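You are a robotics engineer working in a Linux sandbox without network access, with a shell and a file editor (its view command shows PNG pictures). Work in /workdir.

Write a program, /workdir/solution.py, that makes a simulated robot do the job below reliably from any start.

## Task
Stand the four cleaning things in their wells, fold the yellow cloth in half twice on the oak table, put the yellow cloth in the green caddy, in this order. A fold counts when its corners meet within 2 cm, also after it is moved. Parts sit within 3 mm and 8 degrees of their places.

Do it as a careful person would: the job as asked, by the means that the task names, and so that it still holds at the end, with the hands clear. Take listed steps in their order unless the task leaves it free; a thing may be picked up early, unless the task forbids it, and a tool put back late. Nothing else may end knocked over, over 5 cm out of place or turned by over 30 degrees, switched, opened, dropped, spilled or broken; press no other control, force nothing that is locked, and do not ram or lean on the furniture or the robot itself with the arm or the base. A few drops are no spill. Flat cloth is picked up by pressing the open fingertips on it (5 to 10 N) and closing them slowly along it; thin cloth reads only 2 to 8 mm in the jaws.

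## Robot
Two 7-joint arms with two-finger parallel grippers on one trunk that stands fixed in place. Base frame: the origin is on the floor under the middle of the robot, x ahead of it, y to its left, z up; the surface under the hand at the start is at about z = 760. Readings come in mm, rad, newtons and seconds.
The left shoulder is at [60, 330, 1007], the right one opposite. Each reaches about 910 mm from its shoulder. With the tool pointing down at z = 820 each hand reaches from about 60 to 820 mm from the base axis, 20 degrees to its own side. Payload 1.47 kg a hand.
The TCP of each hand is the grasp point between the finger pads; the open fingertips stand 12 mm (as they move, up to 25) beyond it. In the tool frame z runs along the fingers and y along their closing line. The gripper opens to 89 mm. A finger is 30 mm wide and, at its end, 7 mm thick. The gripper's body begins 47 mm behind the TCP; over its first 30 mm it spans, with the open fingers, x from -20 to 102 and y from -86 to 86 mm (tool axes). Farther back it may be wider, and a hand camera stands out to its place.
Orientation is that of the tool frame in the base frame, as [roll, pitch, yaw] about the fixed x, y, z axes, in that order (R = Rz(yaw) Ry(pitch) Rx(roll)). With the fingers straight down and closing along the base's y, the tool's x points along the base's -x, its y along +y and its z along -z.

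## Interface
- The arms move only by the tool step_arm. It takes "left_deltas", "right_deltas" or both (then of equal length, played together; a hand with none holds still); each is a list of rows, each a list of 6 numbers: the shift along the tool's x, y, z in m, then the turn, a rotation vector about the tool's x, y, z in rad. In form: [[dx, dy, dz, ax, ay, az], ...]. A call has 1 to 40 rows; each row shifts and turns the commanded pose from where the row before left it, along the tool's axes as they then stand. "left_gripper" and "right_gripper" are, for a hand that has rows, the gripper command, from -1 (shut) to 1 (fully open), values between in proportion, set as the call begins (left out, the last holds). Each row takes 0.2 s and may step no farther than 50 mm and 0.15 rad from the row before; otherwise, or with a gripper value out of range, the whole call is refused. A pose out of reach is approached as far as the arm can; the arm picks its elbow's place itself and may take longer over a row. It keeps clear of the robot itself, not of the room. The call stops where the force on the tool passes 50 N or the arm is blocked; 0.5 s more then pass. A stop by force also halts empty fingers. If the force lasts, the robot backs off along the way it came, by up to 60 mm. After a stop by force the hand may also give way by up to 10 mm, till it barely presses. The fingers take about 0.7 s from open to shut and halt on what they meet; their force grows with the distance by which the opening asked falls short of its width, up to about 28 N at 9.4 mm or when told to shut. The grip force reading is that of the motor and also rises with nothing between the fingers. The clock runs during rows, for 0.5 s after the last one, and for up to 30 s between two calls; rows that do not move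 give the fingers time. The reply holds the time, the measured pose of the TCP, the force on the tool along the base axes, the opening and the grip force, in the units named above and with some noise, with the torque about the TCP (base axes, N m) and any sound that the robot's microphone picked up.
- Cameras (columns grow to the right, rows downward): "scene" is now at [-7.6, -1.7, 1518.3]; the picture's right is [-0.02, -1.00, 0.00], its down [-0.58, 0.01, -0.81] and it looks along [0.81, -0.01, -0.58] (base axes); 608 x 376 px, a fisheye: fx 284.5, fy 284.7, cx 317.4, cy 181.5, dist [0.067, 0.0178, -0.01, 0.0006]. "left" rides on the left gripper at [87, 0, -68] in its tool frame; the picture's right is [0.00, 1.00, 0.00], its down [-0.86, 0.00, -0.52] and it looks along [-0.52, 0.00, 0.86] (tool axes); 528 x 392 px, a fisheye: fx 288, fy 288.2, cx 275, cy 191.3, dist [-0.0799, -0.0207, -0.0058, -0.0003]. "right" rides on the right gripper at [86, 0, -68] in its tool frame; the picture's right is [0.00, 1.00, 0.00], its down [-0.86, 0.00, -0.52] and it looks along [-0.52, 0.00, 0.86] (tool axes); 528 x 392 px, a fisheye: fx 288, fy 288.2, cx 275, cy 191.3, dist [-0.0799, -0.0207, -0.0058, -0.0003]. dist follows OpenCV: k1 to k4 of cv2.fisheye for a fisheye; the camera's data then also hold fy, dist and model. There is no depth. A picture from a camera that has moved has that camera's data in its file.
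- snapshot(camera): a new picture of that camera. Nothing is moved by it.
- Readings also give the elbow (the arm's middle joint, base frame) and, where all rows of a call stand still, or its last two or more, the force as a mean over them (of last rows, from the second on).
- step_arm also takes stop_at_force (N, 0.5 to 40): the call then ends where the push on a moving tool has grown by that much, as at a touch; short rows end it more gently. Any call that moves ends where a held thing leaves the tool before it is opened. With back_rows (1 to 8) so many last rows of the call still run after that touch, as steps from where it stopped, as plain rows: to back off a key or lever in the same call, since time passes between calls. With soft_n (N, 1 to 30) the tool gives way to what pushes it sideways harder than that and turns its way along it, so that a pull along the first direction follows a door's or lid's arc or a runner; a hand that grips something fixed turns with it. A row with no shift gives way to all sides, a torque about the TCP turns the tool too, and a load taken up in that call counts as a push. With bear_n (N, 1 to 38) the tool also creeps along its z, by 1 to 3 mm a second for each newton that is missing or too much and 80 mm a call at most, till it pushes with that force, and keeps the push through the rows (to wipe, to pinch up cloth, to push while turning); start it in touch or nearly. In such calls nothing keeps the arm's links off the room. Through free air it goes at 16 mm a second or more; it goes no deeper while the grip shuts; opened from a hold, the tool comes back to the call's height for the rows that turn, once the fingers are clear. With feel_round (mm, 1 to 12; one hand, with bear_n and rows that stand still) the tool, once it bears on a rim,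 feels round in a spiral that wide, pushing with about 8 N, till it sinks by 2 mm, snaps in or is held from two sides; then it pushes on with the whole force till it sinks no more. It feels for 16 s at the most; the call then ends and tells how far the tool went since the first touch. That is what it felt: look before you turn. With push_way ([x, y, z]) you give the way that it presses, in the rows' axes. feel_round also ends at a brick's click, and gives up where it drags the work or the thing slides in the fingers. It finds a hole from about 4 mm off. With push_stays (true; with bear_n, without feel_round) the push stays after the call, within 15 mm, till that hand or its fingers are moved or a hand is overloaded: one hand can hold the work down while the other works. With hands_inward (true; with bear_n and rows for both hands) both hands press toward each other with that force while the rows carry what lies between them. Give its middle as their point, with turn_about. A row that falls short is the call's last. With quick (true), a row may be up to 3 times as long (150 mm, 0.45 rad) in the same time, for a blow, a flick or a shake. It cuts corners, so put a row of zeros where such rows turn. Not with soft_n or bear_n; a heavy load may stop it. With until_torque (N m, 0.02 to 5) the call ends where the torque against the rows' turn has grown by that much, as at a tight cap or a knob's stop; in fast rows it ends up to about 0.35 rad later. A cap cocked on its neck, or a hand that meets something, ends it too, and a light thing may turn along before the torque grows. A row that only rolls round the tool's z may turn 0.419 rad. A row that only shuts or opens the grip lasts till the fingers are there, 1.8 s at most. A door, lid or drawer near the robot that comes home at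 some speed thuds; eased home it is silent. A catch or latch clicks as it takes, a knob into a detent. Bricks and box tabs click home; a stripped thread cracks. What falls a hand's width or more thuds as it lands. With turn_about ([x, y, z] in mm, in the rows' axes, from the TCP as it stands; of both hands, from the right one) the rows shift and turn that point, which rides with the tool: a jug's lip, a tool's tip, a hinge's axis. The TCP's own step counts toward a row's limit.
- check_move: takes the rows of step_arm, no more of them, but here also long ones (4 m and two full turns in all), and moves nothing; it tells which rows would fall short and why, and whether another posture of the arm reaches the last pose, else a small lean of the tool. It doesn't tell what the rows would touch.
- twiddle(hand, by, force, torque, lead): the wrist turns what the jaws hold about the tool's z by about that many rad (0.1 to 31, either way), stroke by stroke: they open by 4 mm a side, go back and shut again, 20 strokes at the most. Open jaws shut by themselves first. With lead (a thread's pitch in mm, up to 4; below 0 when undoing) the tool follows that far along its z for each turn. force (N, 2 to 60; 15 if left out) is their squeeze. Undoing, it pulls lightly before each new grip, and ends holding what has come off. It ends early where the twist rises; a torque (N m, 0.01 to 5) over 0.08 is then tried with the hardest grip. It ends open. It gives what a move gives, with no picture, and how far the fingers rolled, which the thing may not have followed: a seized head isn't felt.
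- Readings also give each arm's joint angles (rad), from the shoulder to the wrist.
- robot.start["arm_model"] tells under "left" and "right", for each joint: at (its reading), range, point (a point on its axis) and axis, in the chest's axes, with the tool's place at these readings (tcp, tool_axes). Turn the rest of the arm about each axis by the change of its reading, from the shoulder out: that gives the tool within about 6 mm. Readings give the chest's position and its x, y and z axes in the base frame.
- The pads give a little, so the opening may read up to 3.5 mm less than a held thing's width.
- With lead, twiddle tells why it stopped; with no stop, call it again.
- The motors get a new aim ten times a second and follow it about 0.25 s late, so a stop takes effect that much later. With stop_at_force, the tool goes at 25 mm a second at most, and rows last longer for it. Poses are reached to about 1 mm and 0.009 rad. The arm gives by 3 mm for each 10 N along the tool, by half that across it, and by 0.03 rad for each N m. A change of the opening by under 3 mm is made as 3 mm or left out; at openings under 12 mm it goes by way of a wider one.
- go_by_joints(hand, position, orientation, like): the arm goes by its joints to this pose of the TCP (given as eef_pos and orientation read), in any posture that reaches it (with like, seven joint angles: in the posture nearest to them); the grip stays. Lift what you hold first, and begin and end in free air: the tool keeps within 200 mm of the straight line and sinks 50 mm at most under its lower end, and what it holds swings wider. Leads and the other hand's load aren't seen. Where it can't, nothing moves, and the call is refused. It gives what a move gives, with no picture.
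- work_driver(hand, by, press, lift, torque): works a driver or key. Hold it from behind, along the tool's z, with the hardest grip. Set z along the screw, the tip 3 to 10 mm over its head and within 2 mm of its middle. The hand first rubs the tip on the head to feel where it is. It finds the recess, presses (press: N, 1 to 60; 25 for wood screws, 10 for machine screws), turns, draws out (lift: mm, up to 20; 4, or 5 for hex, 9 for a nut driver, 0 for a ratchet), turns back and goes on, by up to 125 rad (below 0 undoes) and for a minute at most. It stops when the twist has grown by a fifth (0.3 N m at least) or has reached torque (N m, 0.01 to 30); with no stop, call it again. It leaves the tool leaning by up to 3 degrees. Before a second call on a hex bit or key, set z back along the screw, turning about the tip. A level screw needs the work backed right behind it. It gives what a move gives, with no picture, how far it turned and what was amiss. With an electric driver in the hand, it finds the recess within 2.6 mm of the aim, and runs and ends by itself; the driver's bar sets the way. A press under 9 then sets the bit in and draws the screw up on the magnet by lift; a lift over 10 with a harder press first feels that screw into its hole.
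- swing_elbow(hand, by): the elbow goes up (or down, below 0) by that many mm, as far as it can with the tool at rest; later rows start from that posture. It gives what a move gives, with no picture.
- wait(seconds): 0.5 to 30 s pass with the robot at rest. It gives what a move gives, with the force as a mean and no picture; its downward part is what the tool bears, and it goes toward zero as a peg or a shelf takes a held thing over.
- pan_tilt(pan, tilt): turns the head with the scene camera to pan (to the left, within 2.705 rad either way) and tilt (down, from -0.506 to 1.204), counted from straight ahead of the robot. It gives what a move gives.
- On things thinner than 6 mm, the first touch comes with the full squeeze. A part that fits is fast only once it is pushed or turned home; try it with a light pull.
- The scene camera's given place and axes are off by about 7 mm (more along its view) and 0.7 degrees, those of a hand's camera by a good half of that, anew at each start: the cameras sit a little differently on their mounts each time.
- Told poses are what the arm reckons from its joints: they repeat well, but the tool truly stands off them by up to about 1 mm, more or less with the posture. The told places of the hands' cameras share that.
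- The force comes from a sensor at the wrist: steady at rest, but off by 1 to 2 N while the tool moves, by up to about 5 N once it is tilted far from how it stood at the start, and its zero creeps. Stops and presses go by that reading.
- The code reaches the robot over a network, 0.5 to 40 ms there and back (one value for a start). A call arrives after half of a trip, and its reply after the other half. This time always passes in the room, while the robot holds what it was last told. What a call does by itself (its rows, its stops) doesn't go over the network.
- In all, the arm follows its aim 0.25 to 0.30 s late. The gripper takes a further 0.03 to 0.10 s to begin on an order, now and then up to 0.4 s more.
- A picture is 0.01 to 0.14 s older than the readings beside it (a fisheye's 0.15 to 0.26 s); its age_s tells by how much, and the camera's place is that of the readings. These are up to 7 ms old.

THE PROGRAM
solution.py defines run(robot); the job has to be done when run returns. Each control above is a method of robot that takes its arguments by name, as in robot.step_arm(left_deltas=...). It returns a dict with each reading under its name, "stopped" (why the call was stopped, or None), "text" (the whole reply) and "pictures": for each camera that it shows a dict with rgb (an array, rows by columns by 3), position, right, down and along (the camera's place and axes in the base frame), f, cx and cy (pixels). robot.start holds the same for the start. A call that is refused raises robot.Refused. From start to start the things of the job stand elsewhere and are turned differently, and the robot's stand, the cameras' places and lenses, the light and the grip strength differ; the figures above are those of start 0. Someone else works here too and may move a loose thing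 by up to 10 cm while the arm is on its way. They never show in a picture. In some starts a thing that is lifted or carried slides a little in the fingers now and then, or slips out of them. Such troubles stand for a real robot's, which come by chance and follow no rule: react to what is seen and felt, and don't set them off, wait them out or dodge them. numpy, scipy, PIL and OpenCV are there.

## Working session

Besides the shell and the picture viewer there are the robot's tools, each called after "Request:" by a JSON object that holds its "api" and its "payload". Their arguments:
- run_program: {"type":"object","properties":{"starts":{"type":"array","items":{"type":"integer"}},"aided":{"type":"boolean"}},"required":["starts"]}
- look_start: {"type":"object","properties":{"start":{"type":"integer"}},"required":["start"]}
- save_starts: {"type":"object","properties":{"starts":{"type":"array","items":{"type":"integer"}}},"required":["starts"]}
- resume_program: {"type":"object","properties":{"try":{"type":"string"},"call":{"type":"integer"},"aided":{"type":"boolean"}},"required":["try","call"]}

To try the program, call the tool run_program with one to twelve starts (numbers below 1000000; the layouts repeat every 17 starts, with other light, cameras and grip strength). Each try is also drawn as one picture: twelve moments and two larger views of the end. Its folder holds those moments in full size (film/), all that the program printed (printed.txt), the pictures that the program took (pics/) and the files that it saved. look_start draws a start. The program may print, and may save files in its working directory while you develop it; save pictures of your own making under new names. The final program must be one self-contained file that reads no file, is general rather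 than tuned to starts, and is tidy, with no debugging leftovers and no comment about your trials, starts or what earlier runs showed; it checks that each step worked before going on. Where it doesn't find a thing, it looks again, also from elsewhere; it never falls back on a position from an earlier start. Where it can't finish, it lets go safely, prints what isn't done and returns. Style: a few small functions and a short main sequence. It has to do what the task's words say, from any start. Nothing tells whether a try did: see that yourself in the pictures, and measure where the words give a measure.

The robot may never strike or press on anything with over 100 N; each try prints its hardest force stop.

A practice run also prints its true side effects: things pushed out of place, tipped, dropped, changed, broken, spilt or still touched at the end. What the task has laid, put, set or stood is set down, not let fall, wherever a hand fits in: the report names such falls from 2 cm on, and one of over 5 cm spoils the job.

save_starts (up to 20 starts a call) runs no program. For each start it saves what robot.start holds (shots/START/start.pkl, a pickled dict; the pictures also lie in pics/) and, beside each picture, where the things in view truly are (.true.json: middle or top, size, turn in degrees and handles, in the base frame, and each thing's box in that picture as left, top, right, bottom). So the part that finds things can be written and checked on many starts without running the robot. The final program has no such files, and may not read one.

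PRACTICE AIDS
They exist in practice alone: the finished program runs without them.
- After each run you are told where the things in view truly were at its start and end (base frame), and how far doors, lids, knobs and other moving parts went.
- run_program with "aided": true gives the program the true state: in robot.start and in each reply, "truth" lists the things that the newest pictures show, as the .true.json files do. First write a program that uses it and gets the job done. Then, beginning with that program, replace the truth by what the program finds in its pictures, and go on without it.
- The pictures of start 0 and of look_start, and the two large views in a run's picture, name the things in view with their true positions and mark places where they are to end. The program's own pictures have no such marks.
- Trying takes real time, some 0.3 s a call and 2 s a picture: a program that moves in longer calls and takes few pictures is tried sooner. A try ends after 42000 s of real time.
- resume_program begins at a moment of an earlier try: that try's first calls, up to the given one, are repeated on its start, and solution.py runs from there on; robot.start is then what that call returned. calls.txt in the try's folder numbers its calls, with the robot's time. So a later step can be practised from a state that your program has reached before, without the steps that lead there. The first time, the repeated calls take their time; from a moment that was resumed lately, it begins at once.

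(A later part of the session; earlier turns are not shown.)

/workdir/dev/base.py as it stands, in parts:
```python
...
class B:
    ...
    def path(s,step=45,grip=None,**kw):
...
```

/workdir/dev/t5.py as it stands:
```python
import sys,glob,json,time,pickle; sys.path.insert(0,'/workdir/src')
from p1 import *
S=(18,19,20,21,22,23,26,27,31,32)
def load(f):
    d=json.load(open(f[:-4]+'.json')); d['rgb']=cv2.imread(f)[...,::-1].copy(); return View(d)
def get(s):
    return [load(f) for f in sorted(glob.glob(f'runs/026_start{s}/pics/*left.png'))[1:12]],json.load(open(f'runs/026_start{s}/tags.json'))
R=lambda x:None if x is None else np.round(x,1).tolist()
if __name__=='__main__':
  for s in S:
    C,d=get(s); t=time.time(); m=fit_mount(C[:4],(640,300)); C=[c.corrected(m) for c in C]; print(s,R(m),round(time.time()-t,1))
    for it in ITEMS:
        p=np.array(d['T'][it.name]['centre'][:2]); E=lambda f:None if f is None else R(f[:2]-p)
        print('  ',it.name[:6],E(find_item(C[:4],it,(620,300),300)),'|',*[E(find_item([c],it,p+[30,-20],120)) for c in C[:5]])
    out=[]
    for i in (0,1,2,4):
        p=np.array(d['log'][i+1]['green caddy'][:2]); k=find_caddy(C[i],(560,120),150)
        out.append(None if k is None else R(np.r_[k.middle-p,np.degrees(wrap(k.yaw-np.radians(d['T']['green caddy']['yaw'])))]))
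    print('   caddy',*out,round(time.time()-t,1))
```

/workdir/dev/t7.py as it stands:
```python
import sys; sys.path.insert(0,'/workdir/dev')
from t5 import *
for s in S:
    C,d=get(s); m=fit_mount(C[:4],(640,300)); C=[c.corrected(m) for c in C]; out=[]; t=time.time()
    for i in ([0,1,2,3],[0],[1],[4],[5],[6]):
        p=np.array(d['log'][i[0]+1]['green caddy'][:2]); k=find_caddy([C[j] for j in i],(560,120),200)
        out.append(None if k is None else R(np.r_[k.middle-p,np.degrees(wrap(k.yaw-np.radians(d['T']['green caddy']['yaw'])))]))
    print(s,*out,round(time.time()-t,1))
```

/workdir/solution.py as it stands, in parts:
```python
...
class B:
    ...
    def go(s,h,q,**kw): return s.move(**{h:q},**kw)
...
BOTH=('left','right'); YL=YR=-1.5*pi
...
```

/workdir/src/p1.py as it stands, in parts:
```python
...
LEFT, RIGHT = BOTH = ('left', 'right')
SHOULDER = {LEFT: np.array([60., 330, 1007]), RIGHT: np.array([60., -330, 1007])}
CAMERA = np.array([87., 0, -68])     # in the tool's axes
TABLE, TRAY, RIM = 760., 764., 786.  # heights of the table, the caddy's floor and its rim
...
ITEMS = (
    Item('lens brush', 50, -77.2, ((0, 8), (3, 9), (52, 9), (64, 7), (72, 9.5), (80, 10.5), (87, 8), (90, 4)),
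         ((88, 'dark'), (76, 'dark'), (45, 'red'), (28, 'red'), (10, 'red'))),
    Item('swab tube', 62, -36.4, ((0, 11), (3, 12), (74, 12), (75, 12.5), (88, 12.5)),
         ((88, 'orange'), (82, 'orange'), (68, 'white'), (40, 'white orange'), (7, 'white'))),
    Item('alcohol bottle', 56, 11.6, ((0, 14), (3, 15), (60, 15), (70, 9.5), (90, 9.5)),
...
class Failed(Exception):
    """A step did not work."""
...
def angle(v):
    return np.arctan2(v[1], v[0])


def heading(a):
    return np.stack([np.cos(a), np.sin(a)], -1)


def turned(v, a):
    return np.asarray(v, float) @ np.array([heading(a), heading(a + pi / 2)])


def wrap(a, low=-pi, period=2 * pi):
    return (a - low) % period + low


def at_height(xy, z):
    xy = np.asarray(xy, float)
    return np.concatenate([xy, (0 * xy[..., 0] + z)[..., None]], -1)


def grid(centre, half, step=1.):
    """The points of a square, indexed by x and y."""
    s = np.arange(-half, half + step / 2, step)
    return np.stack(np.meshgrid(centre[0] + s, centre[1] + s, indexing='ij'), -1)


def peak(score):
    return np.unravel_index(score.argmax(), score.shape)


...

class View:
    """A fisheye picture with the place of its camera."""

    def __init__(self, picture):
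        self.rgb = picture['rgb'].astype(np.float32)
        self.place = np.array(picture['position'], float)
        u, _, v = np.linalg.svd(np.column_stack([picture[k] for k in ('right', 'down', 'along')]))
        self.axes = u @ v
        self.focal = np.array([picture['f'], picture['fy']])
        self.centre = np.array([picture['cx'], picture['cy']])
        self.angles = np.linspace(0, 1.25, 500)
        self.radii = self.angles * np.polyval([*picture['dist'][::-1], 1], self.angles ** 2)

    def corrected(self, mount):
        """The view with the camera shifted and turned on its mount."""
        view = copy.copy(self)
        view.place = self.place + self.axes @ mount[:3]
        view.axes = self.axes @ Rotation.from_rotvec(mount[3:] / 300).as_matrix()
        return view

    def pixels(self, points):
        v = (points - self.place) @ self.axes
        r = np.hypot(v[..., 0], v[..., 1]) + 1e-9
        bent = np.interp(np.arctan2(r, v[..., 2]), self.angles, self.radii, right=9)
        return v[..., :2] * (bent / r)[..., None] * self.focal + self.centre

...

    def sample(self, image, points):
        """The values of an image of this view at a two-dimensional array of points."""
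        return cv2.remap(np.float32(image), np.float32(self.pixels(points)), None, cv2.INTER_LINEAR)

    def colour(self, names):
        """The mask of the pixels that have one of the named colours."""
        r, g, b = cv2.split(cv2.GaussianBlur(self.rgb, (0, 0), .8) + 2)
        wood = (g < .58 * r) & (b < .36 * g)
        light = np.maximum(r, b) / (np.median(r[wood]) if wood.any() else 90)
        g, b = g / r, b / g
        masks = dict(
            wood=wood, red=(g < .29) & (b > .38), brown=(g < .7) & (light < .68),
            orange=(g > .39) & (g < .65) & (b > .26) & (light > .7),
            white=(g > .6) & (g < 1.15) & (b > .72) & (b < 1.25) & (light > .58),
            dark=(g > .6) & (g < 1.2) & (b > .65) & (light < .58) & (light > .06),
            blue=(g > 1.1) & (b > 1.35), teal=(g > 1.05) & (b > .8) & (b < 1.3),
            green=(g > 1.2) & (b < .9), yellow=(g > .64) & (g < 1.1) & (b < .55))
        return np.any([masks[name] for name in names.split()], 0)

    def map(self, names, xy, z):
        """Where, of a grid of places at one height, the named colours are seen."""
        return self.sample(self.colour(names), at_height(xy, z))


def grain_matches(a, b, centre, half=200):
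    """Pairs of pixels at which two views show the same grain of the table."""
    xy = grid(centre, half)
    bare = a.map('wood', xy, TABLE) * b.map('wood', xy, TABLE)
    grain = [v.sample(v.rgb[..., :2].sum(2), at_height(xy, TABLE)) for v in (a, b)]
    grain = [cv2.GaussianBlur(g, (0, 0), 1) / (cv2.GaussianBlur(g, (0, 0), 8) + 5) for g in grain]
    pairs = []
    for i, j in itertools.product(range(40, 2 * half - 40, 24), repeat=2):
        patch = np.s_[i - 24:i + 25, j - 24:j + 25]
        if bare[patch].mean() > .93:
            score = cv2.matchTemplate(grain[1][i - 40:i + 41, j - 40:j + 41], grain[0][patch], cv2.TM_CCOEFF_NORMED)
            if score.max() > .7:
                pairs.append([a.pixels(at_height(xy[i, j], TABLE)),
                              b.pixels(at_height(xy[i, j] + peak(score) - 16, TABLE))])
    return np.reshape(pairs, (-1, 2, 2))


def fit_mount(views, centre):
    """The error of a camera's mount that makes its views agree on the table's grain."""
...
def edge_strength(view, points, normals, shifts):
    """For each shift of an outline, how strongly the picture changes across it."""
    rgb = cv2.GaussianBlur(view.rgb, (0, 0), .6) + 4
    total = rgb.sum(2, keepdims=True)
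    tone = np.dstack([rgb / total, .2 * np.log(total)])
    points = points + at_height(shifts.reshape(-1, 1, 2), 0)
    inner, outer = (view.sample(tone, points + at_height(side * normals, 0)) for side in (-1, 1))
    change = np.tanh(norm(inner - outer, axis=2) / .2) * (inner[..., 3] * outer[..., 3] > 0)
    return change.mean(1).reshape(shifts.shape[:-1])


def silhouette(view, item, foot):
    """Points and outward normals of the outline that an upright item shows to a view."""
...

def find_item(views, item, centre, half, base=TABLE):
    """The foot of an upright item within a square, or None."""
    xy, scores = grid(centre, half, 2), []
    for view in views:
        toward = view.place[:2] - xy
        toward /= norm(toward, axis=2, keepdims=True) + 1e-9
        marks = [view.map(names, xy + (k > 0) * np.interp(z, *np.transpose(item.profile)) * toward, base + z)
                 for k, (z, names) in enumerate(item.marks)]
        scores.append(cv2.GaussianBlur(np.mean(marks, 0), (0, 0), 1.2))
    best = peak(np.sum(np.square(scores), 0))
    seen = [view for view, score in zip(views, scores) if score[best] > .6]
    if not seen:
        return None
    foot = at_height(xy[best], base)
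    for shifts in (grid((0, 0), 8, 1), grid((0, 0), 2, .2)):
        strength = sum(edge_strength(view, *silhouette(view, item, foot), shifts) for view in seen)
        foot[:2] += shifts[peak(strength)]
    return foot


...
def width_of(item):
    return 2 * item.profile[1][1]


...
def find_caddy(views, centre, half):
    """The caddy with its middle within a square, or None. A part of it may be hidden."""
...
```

```bash
cd /workdir && python - <<'E'
s=open('src/p1.py').read()
s=s.replace('''    """A fisheye picture with the place of its camera."""

    def __init__(self, picture):
        self.rgb = picture['rgb'].astype(np.float32)
''','''    """A picture of a hand's camera with that camera's place. What the hand hides is NaN."""

    def __init__(self, picture, opening):
        self.rgb = picture['rgb'].astype(np.float32)
''')
s=s.replace('''        self.angles = np.linspace(0, 1.25, 500)
        self.radii = self.angles * np.polyval([*picture['dist'][::-1], 1], self.angles ** 2)
''','''        self.angles = np.linspace(0, 1.05, 500)
        self.radii = self.angles * np.polyval([*picture['dist'][::-1], 1], self.angles ** 2)
        rows, columns = np.indices(self.rgb.shape[:2])
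        below, aside = rows - self.centre[1] - 28, abs(columns - self.centre[0])
        self.rgb[(below > 0) & (aside < 16 + 1.3 * opening + .6 * below) | (below > 105)] = np.nan
''')
s=s.replace("return cv2.remap(np.float32(image), np.float32(self.pixels(points)), None, cv2.INTER_LINEAR)",
"return cv2.remap(np.float32(image), np.float32(self.pixels(points)), None, cv2.INTER_LINEAR,\n                         borderValue=(outside,) * 4)")
s=s.replace("def sample(self, image, points):","def sample(self, image, points, outside=0):")
s=s.replace("grain = [v.sample(v.rgb[..., :2].sum(2), at_height(xy, TABLE)) for v in (a, b)]","grain = [v.sample(np.nan_to_num(v.rgb[..., :2].sum(2)), at_height(xy, TABLE)) for v in (a, b)]")
s=s.replace('''    inner, outer = (view.sample(tone, points + at_height(side * normals, 0)) for side in (-1, 1))
    change = np.tanh(norm(inner - outer, axis=2) / .2) * (inner[..., 3] * outer[..., 3] > 0)
    return change.mean(1).reshape(shifts.shape[:-1])''','''    inner, outer = (view.sample(tone, points + at_height(side * normals, 0), np.nan) for side in (-1, 1))
    change = np.tanh(norm(inner - outer, axis=2) / .2)
    return np.nan_to_num(change, nan=.15).mean(1).reshape(shifts.shape[:-1])''')
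s=s.replace("scores.append(cv2.GaussianBlur(np.mean(marks, 0), (0, 0), 1.2))","scores.append(cv2.GaussianBlur(marks[0] * np.mean(marks[1:], 0), (0, 0), 1))")
s=s.replace("if score[best] > .6]","if score[best] > .55]")
open('src/p1.py','w').write(s)
s=open('dev/t5.py').read()
s=s.replace("return View(d)","return View(d,w)").replace("def load(f)","def load(f,w=0)").replace("find_caddy(C[i]","find_caddy([C[i]]")
open('dev/t5.py','w').write(s)
E
cat > src/p2.py <<'E'


# ---------------------------------------------------------------- moving

def pose(point, yaw, lean=(0, 0)):
    return np.array([*point, yaw, *lean], float)


def tool_axes(q):
    leaning = Rotation.from_rotvec([q[5], -q[4], 0]) * Rotation.from_rotvec([0, 0, q[3]])
    return leaning.as_matrix() @ np.diag([-1., 1, -1])


def pose_of(point, axes, near):
    """The pose with these tool axes, its yaw within half a turn of `near`."""
    lean = axes[:2, 2] / (norm(axes[:2, 2]) + 1e-12) * np.arccos(np.clip(-axes[2, 2], -1, 1))
    return pose(point, wrap(-angle(tool_axes(pose(point, 0, lean)).T @ axes[:, 0]), near - pi), lean)


def raised(q, by):
    return q + [0, 0, by, 0, 0, 0]


def azimuth(hand, point):
    return angle(point[:2] - SHOULDER[hand][:2])


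def stretch_of(hand, q):
    """How far the wrist is from the shoulder; the arm allows 645 mm."""
    z = tool_axes(q)[:, 2]
    wrist = q[:3] - 247 * z - SHOULDER[hand]
    return np.hypot(wrist @ z, norm(wrist - (wrist @ z) * z) - 76)


def reaching(hand, point, yaw, lean=(0, 0), part=(0, 0, 0), limit=625):
    """The pose that brings a part of the tool to a point, leaning outward if the arm needs it."""
    for extra in np.arange(0, 1, .02):
        q = pose(point, yaw, lean + extra * heading(azimuth(hand, point)))
        q[:3] -= tool_axes(q) @ part
        if stretch_of(hand, q) < limit:
            break
    return q


class Arms:
    """The robot with its newest readings. A goal is a dict of poses by hand."""

    def __init__(self, robot):
        self.robot, self.state = robot, robot.start
        self.mounts = {hand: np.zeros(6) for hand in BOTH}

    def read(self, hand, name):
        return np.array(self.state[f'{hand}_{name}'], float)

    def pose(self, hand):
        point = self.read(hand, 'eef_pos')
        roll = self.read(hand, 'joint angles')[6] * (1 if hand == LEFT else -1)
        axes = Rotation.from_euler('xyz', self.read(hand, 'orientation')).as_matrix()
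        return pose_of(point, axes, azimuth(hand, point) + roll - pi)

    def step(self, rows, opening=None, **options):
        """Plays rows, given by hand, and returns why they were stopped, or None."""
        for hand in rows:
            options[hand + '_deltas'] = np.array(rows[hand], float).tolist()
            if opening is not None:
                options[hand + '_gripper'] = float(np.clip(opening / 44.4 - 1, -1, 1))
        self.state = self.robot.step_arm(**options)
        return self.state['stopped']

    def stay(self, hands, count=1, **options):
        return self.step({hand: np.zeros((count, 6)) for hand in hands}, **options)

    def attempt(self, *goals, stride=45, **options):
        """Moves straight from goal to goal and returns why that was stopped, or None."""
        hands = list(goals[0])
        way = [np.array([self.pose(hand) for hand in hands])]
        for goal in goals:
            change = np.array([goal[hand] for hand in hands]) - way[-1]
            count = max(1, *norm(change[:, :3], axis=1) / stride, *norm(change[:, 3:], axis=1) / .125)
            way += list(np.linspace(way[-1], way[-1] + change, int(np.ceil(count)) + 1)[1:])
        rows = np.array([[[*tool_axes(a).T @ (b - a)[:3] / 1000,
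                           *Rotation.from_matrix(tool_axes(a).T @ tool_axes(b)).as_rotvec()]
                          for a, b in zip(before, after)] for before, after in zip(way, way[1:])])
        for first in range(0, len(rows), 40):
            if self.step(dict(zip(hands, rows[first:first + 40].swapaxes(0, 1))), **options):
                break
        return self.state['stopped']

    def move(self, *goals, **options):
        """Moves through the goals and makes sure of the last one."""
        for way in (goals, goals[-1:]):
            stopped = self.attempt(*way, **options)
            if stopped and 'left the tool' in stopped:
                stopped = self.attempt(*way, **options)
            if stopped:
                raise Failed(f'the arm was stopped ({stopped})')
            short = max(norm((self.pose(hand) - q)[:3]) for hand, q in goals[-1].items())
            if short < 12:
                return
        raise Failed('a place is out of reach')

    def lift(self, hands, by, **options):
        poses = {hand: raised(self.pose(hand), by) for hand in hands}
        self.move({hand: reaching(hand, q[:3], q[3], q[4:], limit=642) for hand, q in poses.items()}, **options)

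    def look(self, hand):
        self.robot.wait(seconds=.5)
        picture = self.robot.snapshot(camera=hand)['pictures'][hand]
        return View(picture, self.read(hand, 'grip_width')).corrected(self.mounts[hand])


def viewpoint(hand, xy, z, yaw):
    """The pose whose camera looks nearly straight down from this place."""
    return reaching(hand, at_height(xy, z), yaw, -.4 * heading(yaw), CAMERA)


def survey(arms):
    """Looks over the table from four sides with each hand and calibrates the cameras on that."""
    views = {hand: [] for hand in BOTH}
    arms.lift(BOTH, 60, opening=0)
    for x, y, yaw in ((540, 260, -.5), (590, 230, -pi / 2), (620, 320, -pi), (590, 370, -1.45 * pi)):
        arms.move({LEFT: viewpoint(LEFT, (x, y), 1150, yaw), RIGHT: viewpoint(RIGHT, (x, y - 600), 1150, yaw)})
        for hand in BOTH:
            views[hand].append(arms.look(hand))
    for hand in BOTH:
        arms.mounts[hand] = fit_mount(views[hand], (640, SHOULDER[hand][1] * .9))
    return [view.corrected(arms.mounts[hand]) for hand in BOTH for view in views[hand]]
E
cat > src/p3.py <<'E'


# ---------------------------------------------------------------- the cleaning things

CRUISE = 890  # a height that clears all four things


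class Bench:
    """What has been seen of the table: the caddy and the foot of each item."""

    def __init__(self, arms):
        self.arms = arms
        views = survey(arms)
        self.caddy = find_caddy(views, (580, 100), 260) or self.search(find_caddy)
        self.feet = {item: find_item(views[:4], item, (620, 300), 320) for item in ITEMS}

    def search(self, find):
        """Looks from one place after another till something is found."""
        for x, y in itertools.product((520, 700), (420, 220, 20)):
            self.arms.move({LEFT: viewpoint(LEFT, (x, y), 1130, -pi)}, opening=0)
            found = find([self.arms.look(LEFT)], (x, y), 220)
            if found is not None:
                return found
        raise Failed('it is nowhere to be seen')

    def follow_caddy(self, view):
        self.caddy = find_caddy([view], self.caddy.middle, 120) or self.caddy


def holding(item, foot, yaw, lean):
    """The pose that holds an item upright, the hand leaning about its closing line."""
    return pose(foot + [0, 0, item.grip], yaw, -lean * heading(yaw))


def room_for_hand(q, opening, feet):
    """The gap that the hand, coming down to this pose, leaves to the items on these feet."""
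    gaps = [25]
    for item, foot in feet.items():
        axis = foot + np.outer(np.arange(item.profile[-1][0], -100, -8), [0, 0, 1])
        x, y, z = ((axis - q[:3]) @ tool_axes(q)).T
        across = abs(y) - np.interp(-z, [-25, 0, 40], [opening / 2 + 10, opening / 2 + 25, 86])
        along = np.maximum(-20 - x, x - np.where(z < -38, 105, 20))
        gaps.extend((np.hypot(across.clip(0), along.clip(0)) - width_of(item) / 2)[z < 35])
    return min(gaps)


def best_yaw(item, foot, lean, others):
    """The yaw at which the left hand can best hold an item at this place, and how good it is."""
    def worth(turn):
        q = holding(item, foot, outward + turn, lean)
        excess = max(stretch_of(LEFT, raised(q, by)) - 638 for by in (0, 60))
        return room_for_hand(q, width_of(item) + 20, others) - 3 * max(excess, 0) - 2 * abs(turn)
    outward = azimuth(LEFT, foot) - pi
    turn = max(np.linspace(-2.4, 2.4, 33), key=worth)
    return outward + turn, worth(turn)


def above(q, z):
    """The pose at another height, drawn in toward the left shoulder if the arm needs it."""
    q = raised(q, z - q[2])
    while stretch_of(LEFT, q) > 638:
        q[:2] -= 3 * heading(azimuth(LEFT, q))
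    return q


def pick_item(bench, item):
    """Grips the item where it stands now, lifts it and returns the hand's lean."""
    arms, others = bench.arms, {k: foot for k, foot in bench.feet.items() if k != item and foot is not None}
    for _ in range(5):
        if bench.feet[item] is None:
            bench.feet[item] = bench.search(lambda views, *square: find_item(views, item, *square))
        foot, well = bench.feet[item], at_height(bench.caddy.well(item), TRAY)
        lean = max((0, .15, .3, .45), key=lambda a: sum(best_yaw(item, p, a, others)[1] for p in (foot, well)) - 30 * a)
        yaw = best_yaw(item, foot, lean, others)[0]
        arms.move({LEFT: above(holding(item, foot, yaw, lean), CRUISE + 25)}, opening=width_of(item) + 20)
        bench.feet[item] = seen = find_item([arms.look(LEFT)], item, foot, 120)
        if seen is not None and norm(seen - foot) < 8:
            break
    else:
        raise Failed('it was not seen standing still')
    grip = holding(item, seen, yaw, lean)
    arms.move({LEFT: above(grip, TABLE + item.profile[-1][0] + 35)}, {LEFT: grip}, stride=20)
    arms.stay([LEFT], opening=0)
    arms.move({LEFT: raised(grip, 40)}, {LEFT: above(grip, CRUISE + item.grip)}, stride=30)
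    if abs(arms.read(LEFT, 'grip_width') - width_of(item) + 2) > 4:
        raise Failed('it is not in the jaws')
    return lean


def insert_item(bench, item, lean):
    """Lowers the held item into its well and lets go."""
    arms, others = bench.arms, {k: foot for k, foot in bench.feet.items() if k != item and foot is not None}

    def over_well(z):
        well = at_height(bench.caddy.well(item), TRAY)
        return raised(holding(item, well, yaw, lean), z - TRAY)
    yaw = best_yaw(item, at_height(bench.caddy.well(item), TRAY), lean, others)[0]
    for z in (CRUISE, RIM + 20):
        for _ in range(4):
            goal = over_well(z)
            arms.move({LEFT: above(goal, goal[2])}, stride=30)
            bench.follow_caddy(arms.look(LEFT))
            if norm(over_well(z) - goal) < 8:
                break
    arms.move({LEFT: over_well(RIM + 5)}, stride=10)
    arms.attempt({LEFT: over_well(TRAY - 4)}, stride=4, stop_at_force=4)
    if arms.pose(LEFT)[2] > over_well(TRAY + 10)[2]:
        arms.stay([LEFT], 3, bear_n=8, feel_round=4, push_way=(tool_axes(arms.pose(LEFT)).T @ [0, 0, -1]).tolist())
    if arms.pose(LEFT)[2] > over_well(TRAY + 10)[2]:
        raise Failed('it does not go into its well')
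    arms.stay([LEFT], opening=width_of(item) + 14)
    arms.move({LEFT: raised(arms.pose(LEFT), 60)}, {LEFT: above(arms.pose(LEFT), CRUISE + 30)}, stride=25)
    bench.feet[item] = at_height(bench.caddy.well(item), TRAY)
E
cat > dev/shim.py <<'E'


# ======== development shim
import time, traceback, json, pickle, warnings
warnings.simplefilter('ignore')
_LOG = open('log.txt', 'w'); _T = {}; _S = {'calls': 0, 'pics': [], 't0': time.time(), 'stack': []}
def _r(x):
    if isinstance(x, (np.ndarray, float, np.floating)): return np.round(x, 2 if np.max(np.abs(x), initial=0) < 10 else 1).tolist()
    if isinstance(x, Item): return x.name
    if isinstance(x, (tuple, list)): return [_r(y) for y in x]
    if isinstance(x, dict): return {_r(k): _r(v) for k, v in x.items()}
    return x if isinstance(x, (str, int, bool, type(None))) else '.'
def log(*a): print(*[_r(x) for x in a], file=_LOG, flush=True)
class _Spy:
    def __init__(s, r): s.r = r; s.start = r.start; s.Refused = r.Refused; s.note(r.start)
    def note(s, rep):
        for x in rep.get('truth') or []: _T[x['name'] + ('T' if 'top' in x else '')] = x
        if 'left_eef_pos' in rep: _S['s'] = rep
    def __getattr__(s, n):
        def f(**k):
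            rep = getattr(s.r, n)(**k); s.note(rep); _S['calls'] += 1
            if n == 'snapshot':
                _S['pics'].append(dict(call=_S['calls'], cam=k['camera'], where=[f.name for f in traceback.extract_stack()[:-1] if 'solution' in f.filename and f.name not in ('g', 'run', 'look')],
                    state={a: b for a, b in _S['s'].items() if a.startswith(('left_', 'right_'))}, truth={a: b for a, b in _T.items() if a in _KEEP}))
                json.dump(_S['pics'], open('pics.json', 'w'))
            elif rep.get('stopped') or 'feel_round' in k:
                log('   ! call', _S['calls'], [a for a in k if not a.endswith(('deltas', 'gripper'))], (rep.get('stopped') or '')[:110], *_hands([h for h in BOTH if h + '_deltas' in k]), rep['text'][:260] if 'feel_round' in k else '')
            return rep
        return f
_KEEP = [i.name for i in ITEMS] + ['green caddy', 'yellow cloth']
def _hands(hs=BOTH):
    s = _S['s']; return [f"{h[0]}{np.round(s[h+'_eef_pos'],1).tolist()} F{s[h+'_contact_force']} w{s[h+'_grip_width']}" for h in hs]
def _truth(name, a):
    it = [x for x in a if isinstance(x, Item)]
    if it and it[0].name in _T:
        t = _T[it[0].name]; return ['T', t['centre'], t.get('tilt')]
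    if 'caddy' in name and 'green caddy' in _T: return ['T', _T['green caddy']['centre'][:2], round(np.radians(_T['green caddy']['yaw']) % (2 * pi), 3)]
    c = _T.get('yellow cloth')
    if c and name in _CLOTH:
        o = np.array(c['own_corners']); return ['T', o.astype(int).tolist(), 'gaps', [round(float(norm(o[i] - o[j]))) for i, j in ((0, 3), (1, 2), (0, 1), (2, 3))], 'max', round(float(norm(o[:, None] - o, axis=2).max())), c['lies_open']]
    return []
_CLOTH = ()
def _watch(*names):
    for name in names:
        def make(f, name):
            def g(*a, **k):
                try: r = f(*a, **k)
                except Exception as e:
                    log('XX', name, repr(e)[:160], 'line', [t.lineno for t in traceback.extract_tb(e.__traceback__) if t.name != 'g'], *_hands(), *_truth(name, a), 'c', _S['calls']); raise
                log(name, *[x for x in a if isinstance(x, (Item, str))], '->', r, *_truth(name, a), 'c', _S['calls'], 't', _S['s']['t']); return r
            return g
        if name in globals(): globals()[name] = make(globals()[name], name)
def _main(robot, body):
    try: body(_Spy(robot))
    except Exception: log('EXC', [l.strip() for l in traceback.format_exc().splitlines() if 'line' in l or l[0] != ' '][-4:])
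    log('END t', _S['s']['t'], 'wall', round(time.time() - _S['t0']))
E
cat > dev/m1.py <<'E'
_watch('fit_mount','find_item','find_caddy','pick_item','insert_item')
def _body(robot):
    arms=Arms(robot); bench=Bench(arms)
    arms.move({RIGHT:pose((420,-420,1050),-pi)})
    for item in ITEMS:
        insert_item(bench,item,pick_item(bench,item))
    arms.move({LEFT:viewpoint(LEFT,bench.caddy.point(0),1100,-pi)},opening=0); v=arms.look(LEFT); bench.follow_caddy(v)
    for item in ITEMS: find_item([v],item,bench.caddy.well(item),20,TRAY); log('  well',bench.caddy.well(item))
def run(robot): _main(robot,_body)
E
cat > mk.sh <<'E'
#!/bin/bash
# usage: mk.sh [dev main]
cd /workdir
if [ -z "$1" ]; then cat src/p?.py > solution.py; else cat src/p?.py dev/shim.py dev/$1.py > solution.py; fi
python -c "import ast;ast.parse(open('solution.py').read())" && wc -l solution.py
E
chmod +x mk.sh; ./mk.sh m1; python dev/t7.py; python dev/t5.py | grep -E "[0-9]{2}\.[0-9], |[0-9]{2}\.[0-9]\]" | grep -v caddy
```

```text
568 solution.py
18 [2.2, -2.1, -1.0] [2.4, -1.9, -1.0] [1.8, -1.9, -1.0] [1.2, -1.4, -0.7] [-0.4, -1.9, -0.1] [0.1, -1.8, -0.4] 6.2
19 [-0.3, 0.7, 0.3] [-0.3, 0.7, 0.3] None [0.3, 0.5, 0.3] [-0.2, -0.2, 0.0] [-0.4, -1.2, 0.0] 4.7
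20 [-3.0, 0.5, 0.1] [-3.2, 0.3, -0.0] [-3.0, 0.5, -0.0] [-3.2, -0.5, -0.0] [-2.5, -0.9, -0.1] [-2.9, -1.7, -0.1] 4.4
21 [-1.1, 1.0, -0.3] [-0.9, 0.8, -0.3] [-1.4, 0.4, -0.1] [-1.1, 0.8, -0.3] [-0.9, 0.2, -0.4] [-0.7, 0.6, -0.3] 5.6
22 [-0.9, 1.7, -0.1] [-1.1, 1.9, -0.3] [-0.5, 1.1, -0.1] [-1.1, 1.1, -0.4] [-0.7, 0.7, -0.3] [-0.7, 1.0, -0.3] 5.5
23 [0.1, 0.5, -0.4] [-0.1, 0.5, -0.6] [0.1, 0.3, -0.4] [-0.3, -0.1, -0.6] [-0.3, -0.7, -0.7] [1.8, 0.2, 0.6] 5.6
26 [-1.2, -1.0, -0.1] [-0.8, -0.8, 0.0] [-1.0, -1.2, -0.1] [-1.6, -1.2, -0.1] [-1.3, -1.3, -0.3] [-2.5, -1.9, -0.7] 4.2
27 [-0.3, 0.0, -0.0] [-0.3, -0.2, -0.0] [0.2, -0.2, 0.1] [-0.1, -0.4, -0.0] [-0.1, -0.4, -0.1] [-1.2, -1.6, -0.6] 5.2
31 [-0.8, -1.3, -0.4] [-0.6, -1.3, -0.3] [5.5, -2.4, 2.3] [-0.4, -0.3, -0.4] [-0.2, -0.1, -0.3] [0.0, -0.9, -0.3] 5.5
32 [-1.1, 1.2, -0.3] [-1.5, 1.0, -0.4] [-0.9, 1.4, -0.4] [0.5, 0.4, -0.3] [-0.1, -0.0, -0.4] [-3.4, -3.5, -2.3] 5.6
   swab t [320.2, -349.0] | None [-0.4, -0.6] None [0.0, 1.2] [-1.4, -1.0]
   alcoho [411.0, -208.6] | None [-1.8, 0.4] None [-16.2, 4.0] [-1.4, 1.6]
   lens b [-0.2, -0.4] | [0.0, -0.6] [-0.2, -0.6] [11.8, -2.4] [-0.6, -0.2] [0.8, 0.0]
   swab t [1.0, 0.0] | [1.4, -1.0] [1.4, -1.4] [2.6, 0.8] [-73.6, 63.8] [0.8, -2.0]
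   alcoho [1.8, 0.0] | [1.8, 0.0] [2.0, -0.8] [141.4, 93.0] [1.2, 0.4] [1.6, -3.0]
26 [-0.8, 3.5, -11.6, 1.8, 1.5, 2.5] 0.6
   alcoho [0.6, -0.8] | None [1.2, -0.8] [0.4, -0.8] [140.0, 33.8] None
```

```bash
cd /workdir && python - <<'E'
s=open('src/p1.py').read()
a=s.index("def find_item"); b=s.index("    best = peak(np.sum")
s=s[:a]+'''def likeness(view, item, xy, base):
    """For a grid of places, how well a view shows the item's colours there and not beside it."""
    toward = view.place[:2] - xy
    toward /= norm(toward, axis=2, keepdims=True) + 1e-9
    aside, marks = turned(toward, pi / 2) * (width_of(item) / 2 + 7), []
    for k, (z, names) in enumerate(item.marks):
        front, mask = xy + (k > 0) * np.interp(z, *np.transpose(item.profile)) * toward, view.colour(names)
        on, left, right = (view.sample(mask, at_height(front + side * aside, base + z)) for side in (0, 1, -1))
        marks.append(on * (1 - .4 * (left + right)))
    return cv2.GaussianBlur(marks[0] * np.mean(marks[1:], 0), (0, 0), 1)


def find_item(views, item, centre, half, base=TABLE):
    """The foot of an upright item within a square, or None."""
    xy = grid(centre, half, 2)
    scores = [likeness(view, item, xy, base) for view in views]
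'''+s[b:]
s=s.replace("if score[best] > .55]","if score[best] > .45]")
# compute the colour masks once
a=s.index("    def colour(self, names):"); b=s.index("    def map(self")
s=s[:a]+'''    def colour(self, names):
        """The mask of the pixels that have one of the named colours."""
        return np.any([self.masks[name] for name in names.split()], 0)

'''+s[b:]
s=s.replace("| (below > 105)] = np.nan\n","| (below > 105)] = np.nan\n        self.masks = colour_masks(self.rgb)\n")
s=s.replace("class View:",'''def colour_masks(rgb):
    """Sorts pixels by their channels' ratios and by their brightness against the table's."""
    r, g, b = cv2.split(cv2.GaussianBlur(rgb, (0, 0), .8) + 2)
    wood = (g < .58 * r) & (b < .36 * g)
    light = np.maximum(r, b) / (np.median(r[wood]) if wood.any() else 90)
    g, b = g / r, b / g
    return dict(
        wood=wood, red=(g < .29) & (b > .38), brown=(g < .7) & (light < .68),
        orange=(g > .39) & (g < .65) & (b > .26) & (light > .7),
        white=(g > .6) & (g < 1.15) & (b > .72) & (b < 1.25) & (light > .58),
        dark=(g > .6) & (g < 1.2) & (b > .65) & (light < .58) & (light > .06),
        blue=(g > 1.1) & (b > 1.35), teal=(g > 1.05) & (b > .8) & (b < 1.3),
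        green=(g > 1.2) & (b < .9), yellow=(g > .64) & (g < 1.1) & (b < .55))


class View:''')
open('src/p1.py','w').write(s)
E
cat > dev/t8.py <<'E'
import sys; sys.path.insert(0,'/workdir/dev')
from t5 import *
for s in S:
    C,d=get(s); m=fit_mount(C[:4],(640,300)); C=[c.corrected(m) for c in C]; out=[]
    for it in ITEMS:
        p=np.array(d['T'][it.name]['centre'][:2]); xy=grid((620,300),320,2); near=norm(xy-p,axis=2)<10; far=norm(xy-p,axis=2)>25
        sc=np.array([likeness(c,it,xy,TABLE) for c in C[:4]]); t=(sc**2).sum(0)
        out.append(' '.join('%d'%(10*x[near].max()) for x in sc)+'/%d'%(10*sc[:,far].max())+' %.1f/%.1f'%(t[near].max(),t[far].max()))
    print(s,' | '.join(out))
E
python dev/t8.py
```

```text
18 5 7 1 1/2 0.9/0.1 | 8 0 9 7/4 2.2/0.2 | 7 9 0 6/5 1.7/0.5 | 9 9 9 9/3 3.3/0.1
19 8 8 7 8/2 2.8/0.1 | 9 9 8 9/3 3.5/0.1 | 7 9 7 7/9 2.1/0.9 | 9 9 1 5/2 2.1/0.0
20 8 9 5 2/2 2.0/0.1 | 2 9 0 4/4 1.0/0.2 | 4 3 7 6/6 1.1/0.6 | 9 9 8 9/1 3.4/0.0
21 9 8 6 8/2 2.5/0.1 | 0 9 0 3/4 1.0/0.2 | 0 7 0 5/8 0.8/1.0 | 9 9 9 9/2 3.1/0.1
22 9 9 8 7/2 2.8/0.1 | 0 0 8 9/4 1.5/0.2 | 8 0 8 9/7 2.3/0.8 | 9 0 9 9/2 2.8/0.1
23 8 7 6 6/2 2.0/0.1 | 7 8 5 7/4 2.0/0.2 | 8 9 0 7/8 2.0/0.7 | 0 9 0 7/2 1.6/0.1
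26 9 9 8 9/2 3.0/0.1 | 6 8 6 7/5 1.8/0.4 | 5 5 9 6/5 1.6/0.5 | 9 0 9 5/1 2.0/0.0
27 1 6 7 9/2 1.8/0.1 | 8 9 8 7/3 2.7/0.1 | 0 9 9 0/7 2.0/0.5 | 9 0 9 9/3 2.9/0.2
31 6 1 4 0/2 0.5/0.1 | 0 8 8 8/4 2.0/0.2 | 8 9 9 3/8 2.4/0.7 | 2 9 1 8/1 1.6/0.0
32 7 8 7 8/2 2.5/0.1 | 9 7 9 9/4 3.1/0.2 | 7 6 5 7/6 1.2/0.4 | 9 9 9 9/1 3.0/0.0
```

```bash
cd /workdir && cat > dev/t9.py <<'E'
import sys; sys.path.insert(0,'/workdir/dev')
from t5 import *
ims=[]
for s in S:
    C,d=get(s); m=fit_mount(C[:4],(640,300)); C=[c.corrected(m) for c in C]
    it=ITEMS[2]; p=np.array(d['T'][it.name]['centre'][:2]); xy=grid((620,300),320,2); far=norm(xy-p,axis=2)>25
    sc=np.array([likeness(c,it,xy,TABLE)*far for c in C[:4]]); k,i,j=peak(sc); u=C[k].pixels(at_height(xy[i,j],805)).astype(int)
    im=np.uint8(np.clip(np.nan_to_num(C[k].rgb)*1.6,0,255)); pts=C[k].pixels(silhouette(C[k],it,at_height(xy[i,j],TABLE))[0])
    im=cv2.resize(im,None,fx=2,fy=2)
    for q in pts[::3]: cv2.circle(im,tuple((q*2+.5).astype(int)),0,(0,255,255),-1)
    im=cv2.copyMakeBorder(im,120,120,120,120,0)[2*u[1]:2*u[1]+240,2*u[0]:2*u[0]+240].copy(); cv2.putText(im,'%d %d %.1f'%(*xy[i,j],sc.max()),(3,14),0,.5,(255,255,0)); ims.append(im)
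cv2.imwrite('v/a.png',np.vstack([np.hstack(ims[:5]),np.hstack(ims[5:])])[...,::-1])
E
python dev/t9.py
```

```text
(no output)
```

View /workdir/v/a.png

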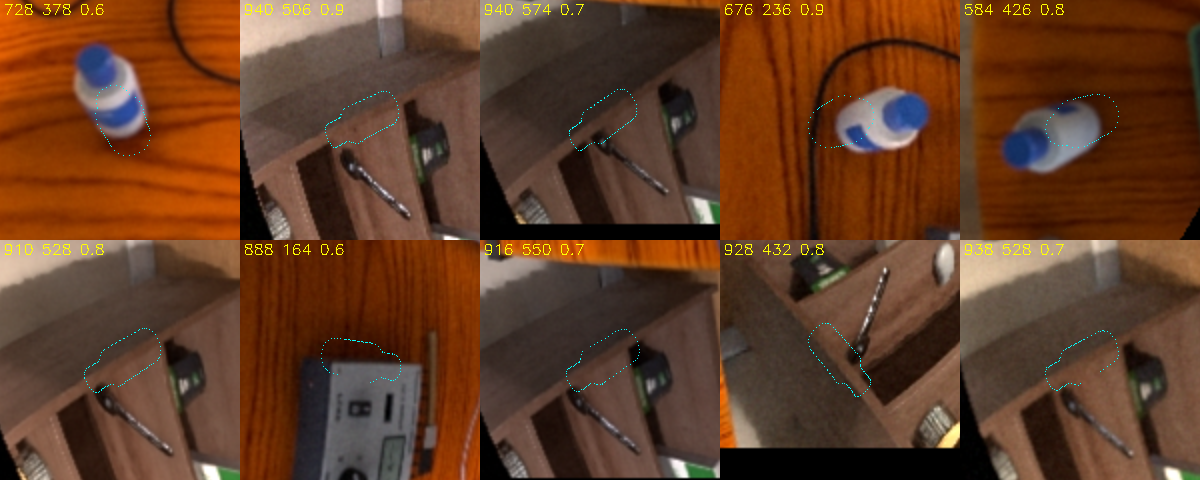

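```bash
cd /workdir && python - <<'E'
s=open('src/p1.py').read()
a=s.index("def likeness"); b=s.index("def find_item")
s=s[:a]+'''def likeness(view, item, xy, base):
    """For a grid of places, how well a view shows the item's colours there and not beside it."""
    toward = view.place[:2] - xy
    toward /= norm(toward, axis=2, keepdims=True) + 1e-9
    aside, marks = turned(toward, pi / 2), []
    for k, (z, names) in enumerate(item.marks):
        r = np.interp(z, *np.transpose(item.profile))
        front = xy + (k > 0) * r * toward
        on, left, right = (view.map(names, front + side * max(r + 7, 15) * aside, base + z) for side in (0, 1, -1))
        marks.append(on * (1 - .5 * (left + right)))
    ground = np.maximum(*(view.map('wood', xy + side * aside, base) for side in (26, -26))) if base == TABLE else 1
    return cv2.GaussianBlur(marks[0] * np.mean(marks[1:], 0) * (.5 + .5 * ground), (0, 0), 1)


'''+s[b:]
s=s.replace("white=(g > .6) &","white=(g > .64) &").replace("brown=(g < .7) & (light < .68)","brown=(g < .62) & (light < .64)")
open('src/p1.py','w').write(s)
E
python dev/t8.py; ./mk.sh m1
```

```text
18 5 7 1 1/2 0.9/0.0 | 8 0 9 7/4 1.9/0.2 | 8 9 0 6/4 1.6/0.2 | 9 9 9 9/2 3.3/0.0
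19 8 8 7 8/2 2.8/0.1 | 9 9 8 9/3 3.5/0.1 | 7 9 7 6/5 2.0/0.3 | 9 9 1 5/1 2.1/0.0
20 8 9 5 2/2 2.0/0.1 | 2 9 0 3/3 1.0/0.1 | 5 3 5 6/5 0.8/0.4 | 9 9 8 9/1 3.3/0.0
21 9 8 6 8/2 2.5/0.1 | 0 9 0 2/4 1.0/0.2 | 0 7 0 5/7 0.7/0.6 | 9 9 9 9/2 3.0/0.1
22 9 9 8 7/2 2.8/0.1 | 0 0 8 9/4 1.4/0.2 | 8 0 9 8/5 2.1/0.4 | 9 0 9 9/2 2.8/0.1
23 8 7 6 6/2 2.0/0.1 | 6 8 4 6/3 1.7/0.1 | 8 8 0 7/4 2.0/0.3 | 0 9 0 7/2 1.5/0.1
26 9 9 8 9/2 3.0/0.1 | 6 8 5 6/5 1.6/0.3 | 3 4 9 6/4 1.5/0.4 | 9 0 9 5/1 2.0/0.0
27 1 6 7 9/2 1.8/0.1 | 8 9 7 7/3 2.5/0.1 | 0 9 9 0/3 1.9/0.1 | 9 0 9 9/3 2.9/0.1
31 6 1 4 0/1 0.5/0.0 | 0 8 8 8/4 2.0/0.2 | 9 9 9 3/4 2.6/0.3 | 2 9 1 8/1 1.6/0.0
32 7 8 7 8/2 2.5/0.1 | 9 7 9 9/4 2.9/0.2 | 5 5 5 6/3 0.9/0.1 | 9 9 9 9/1 3.0/0.0
582 solution.py
```

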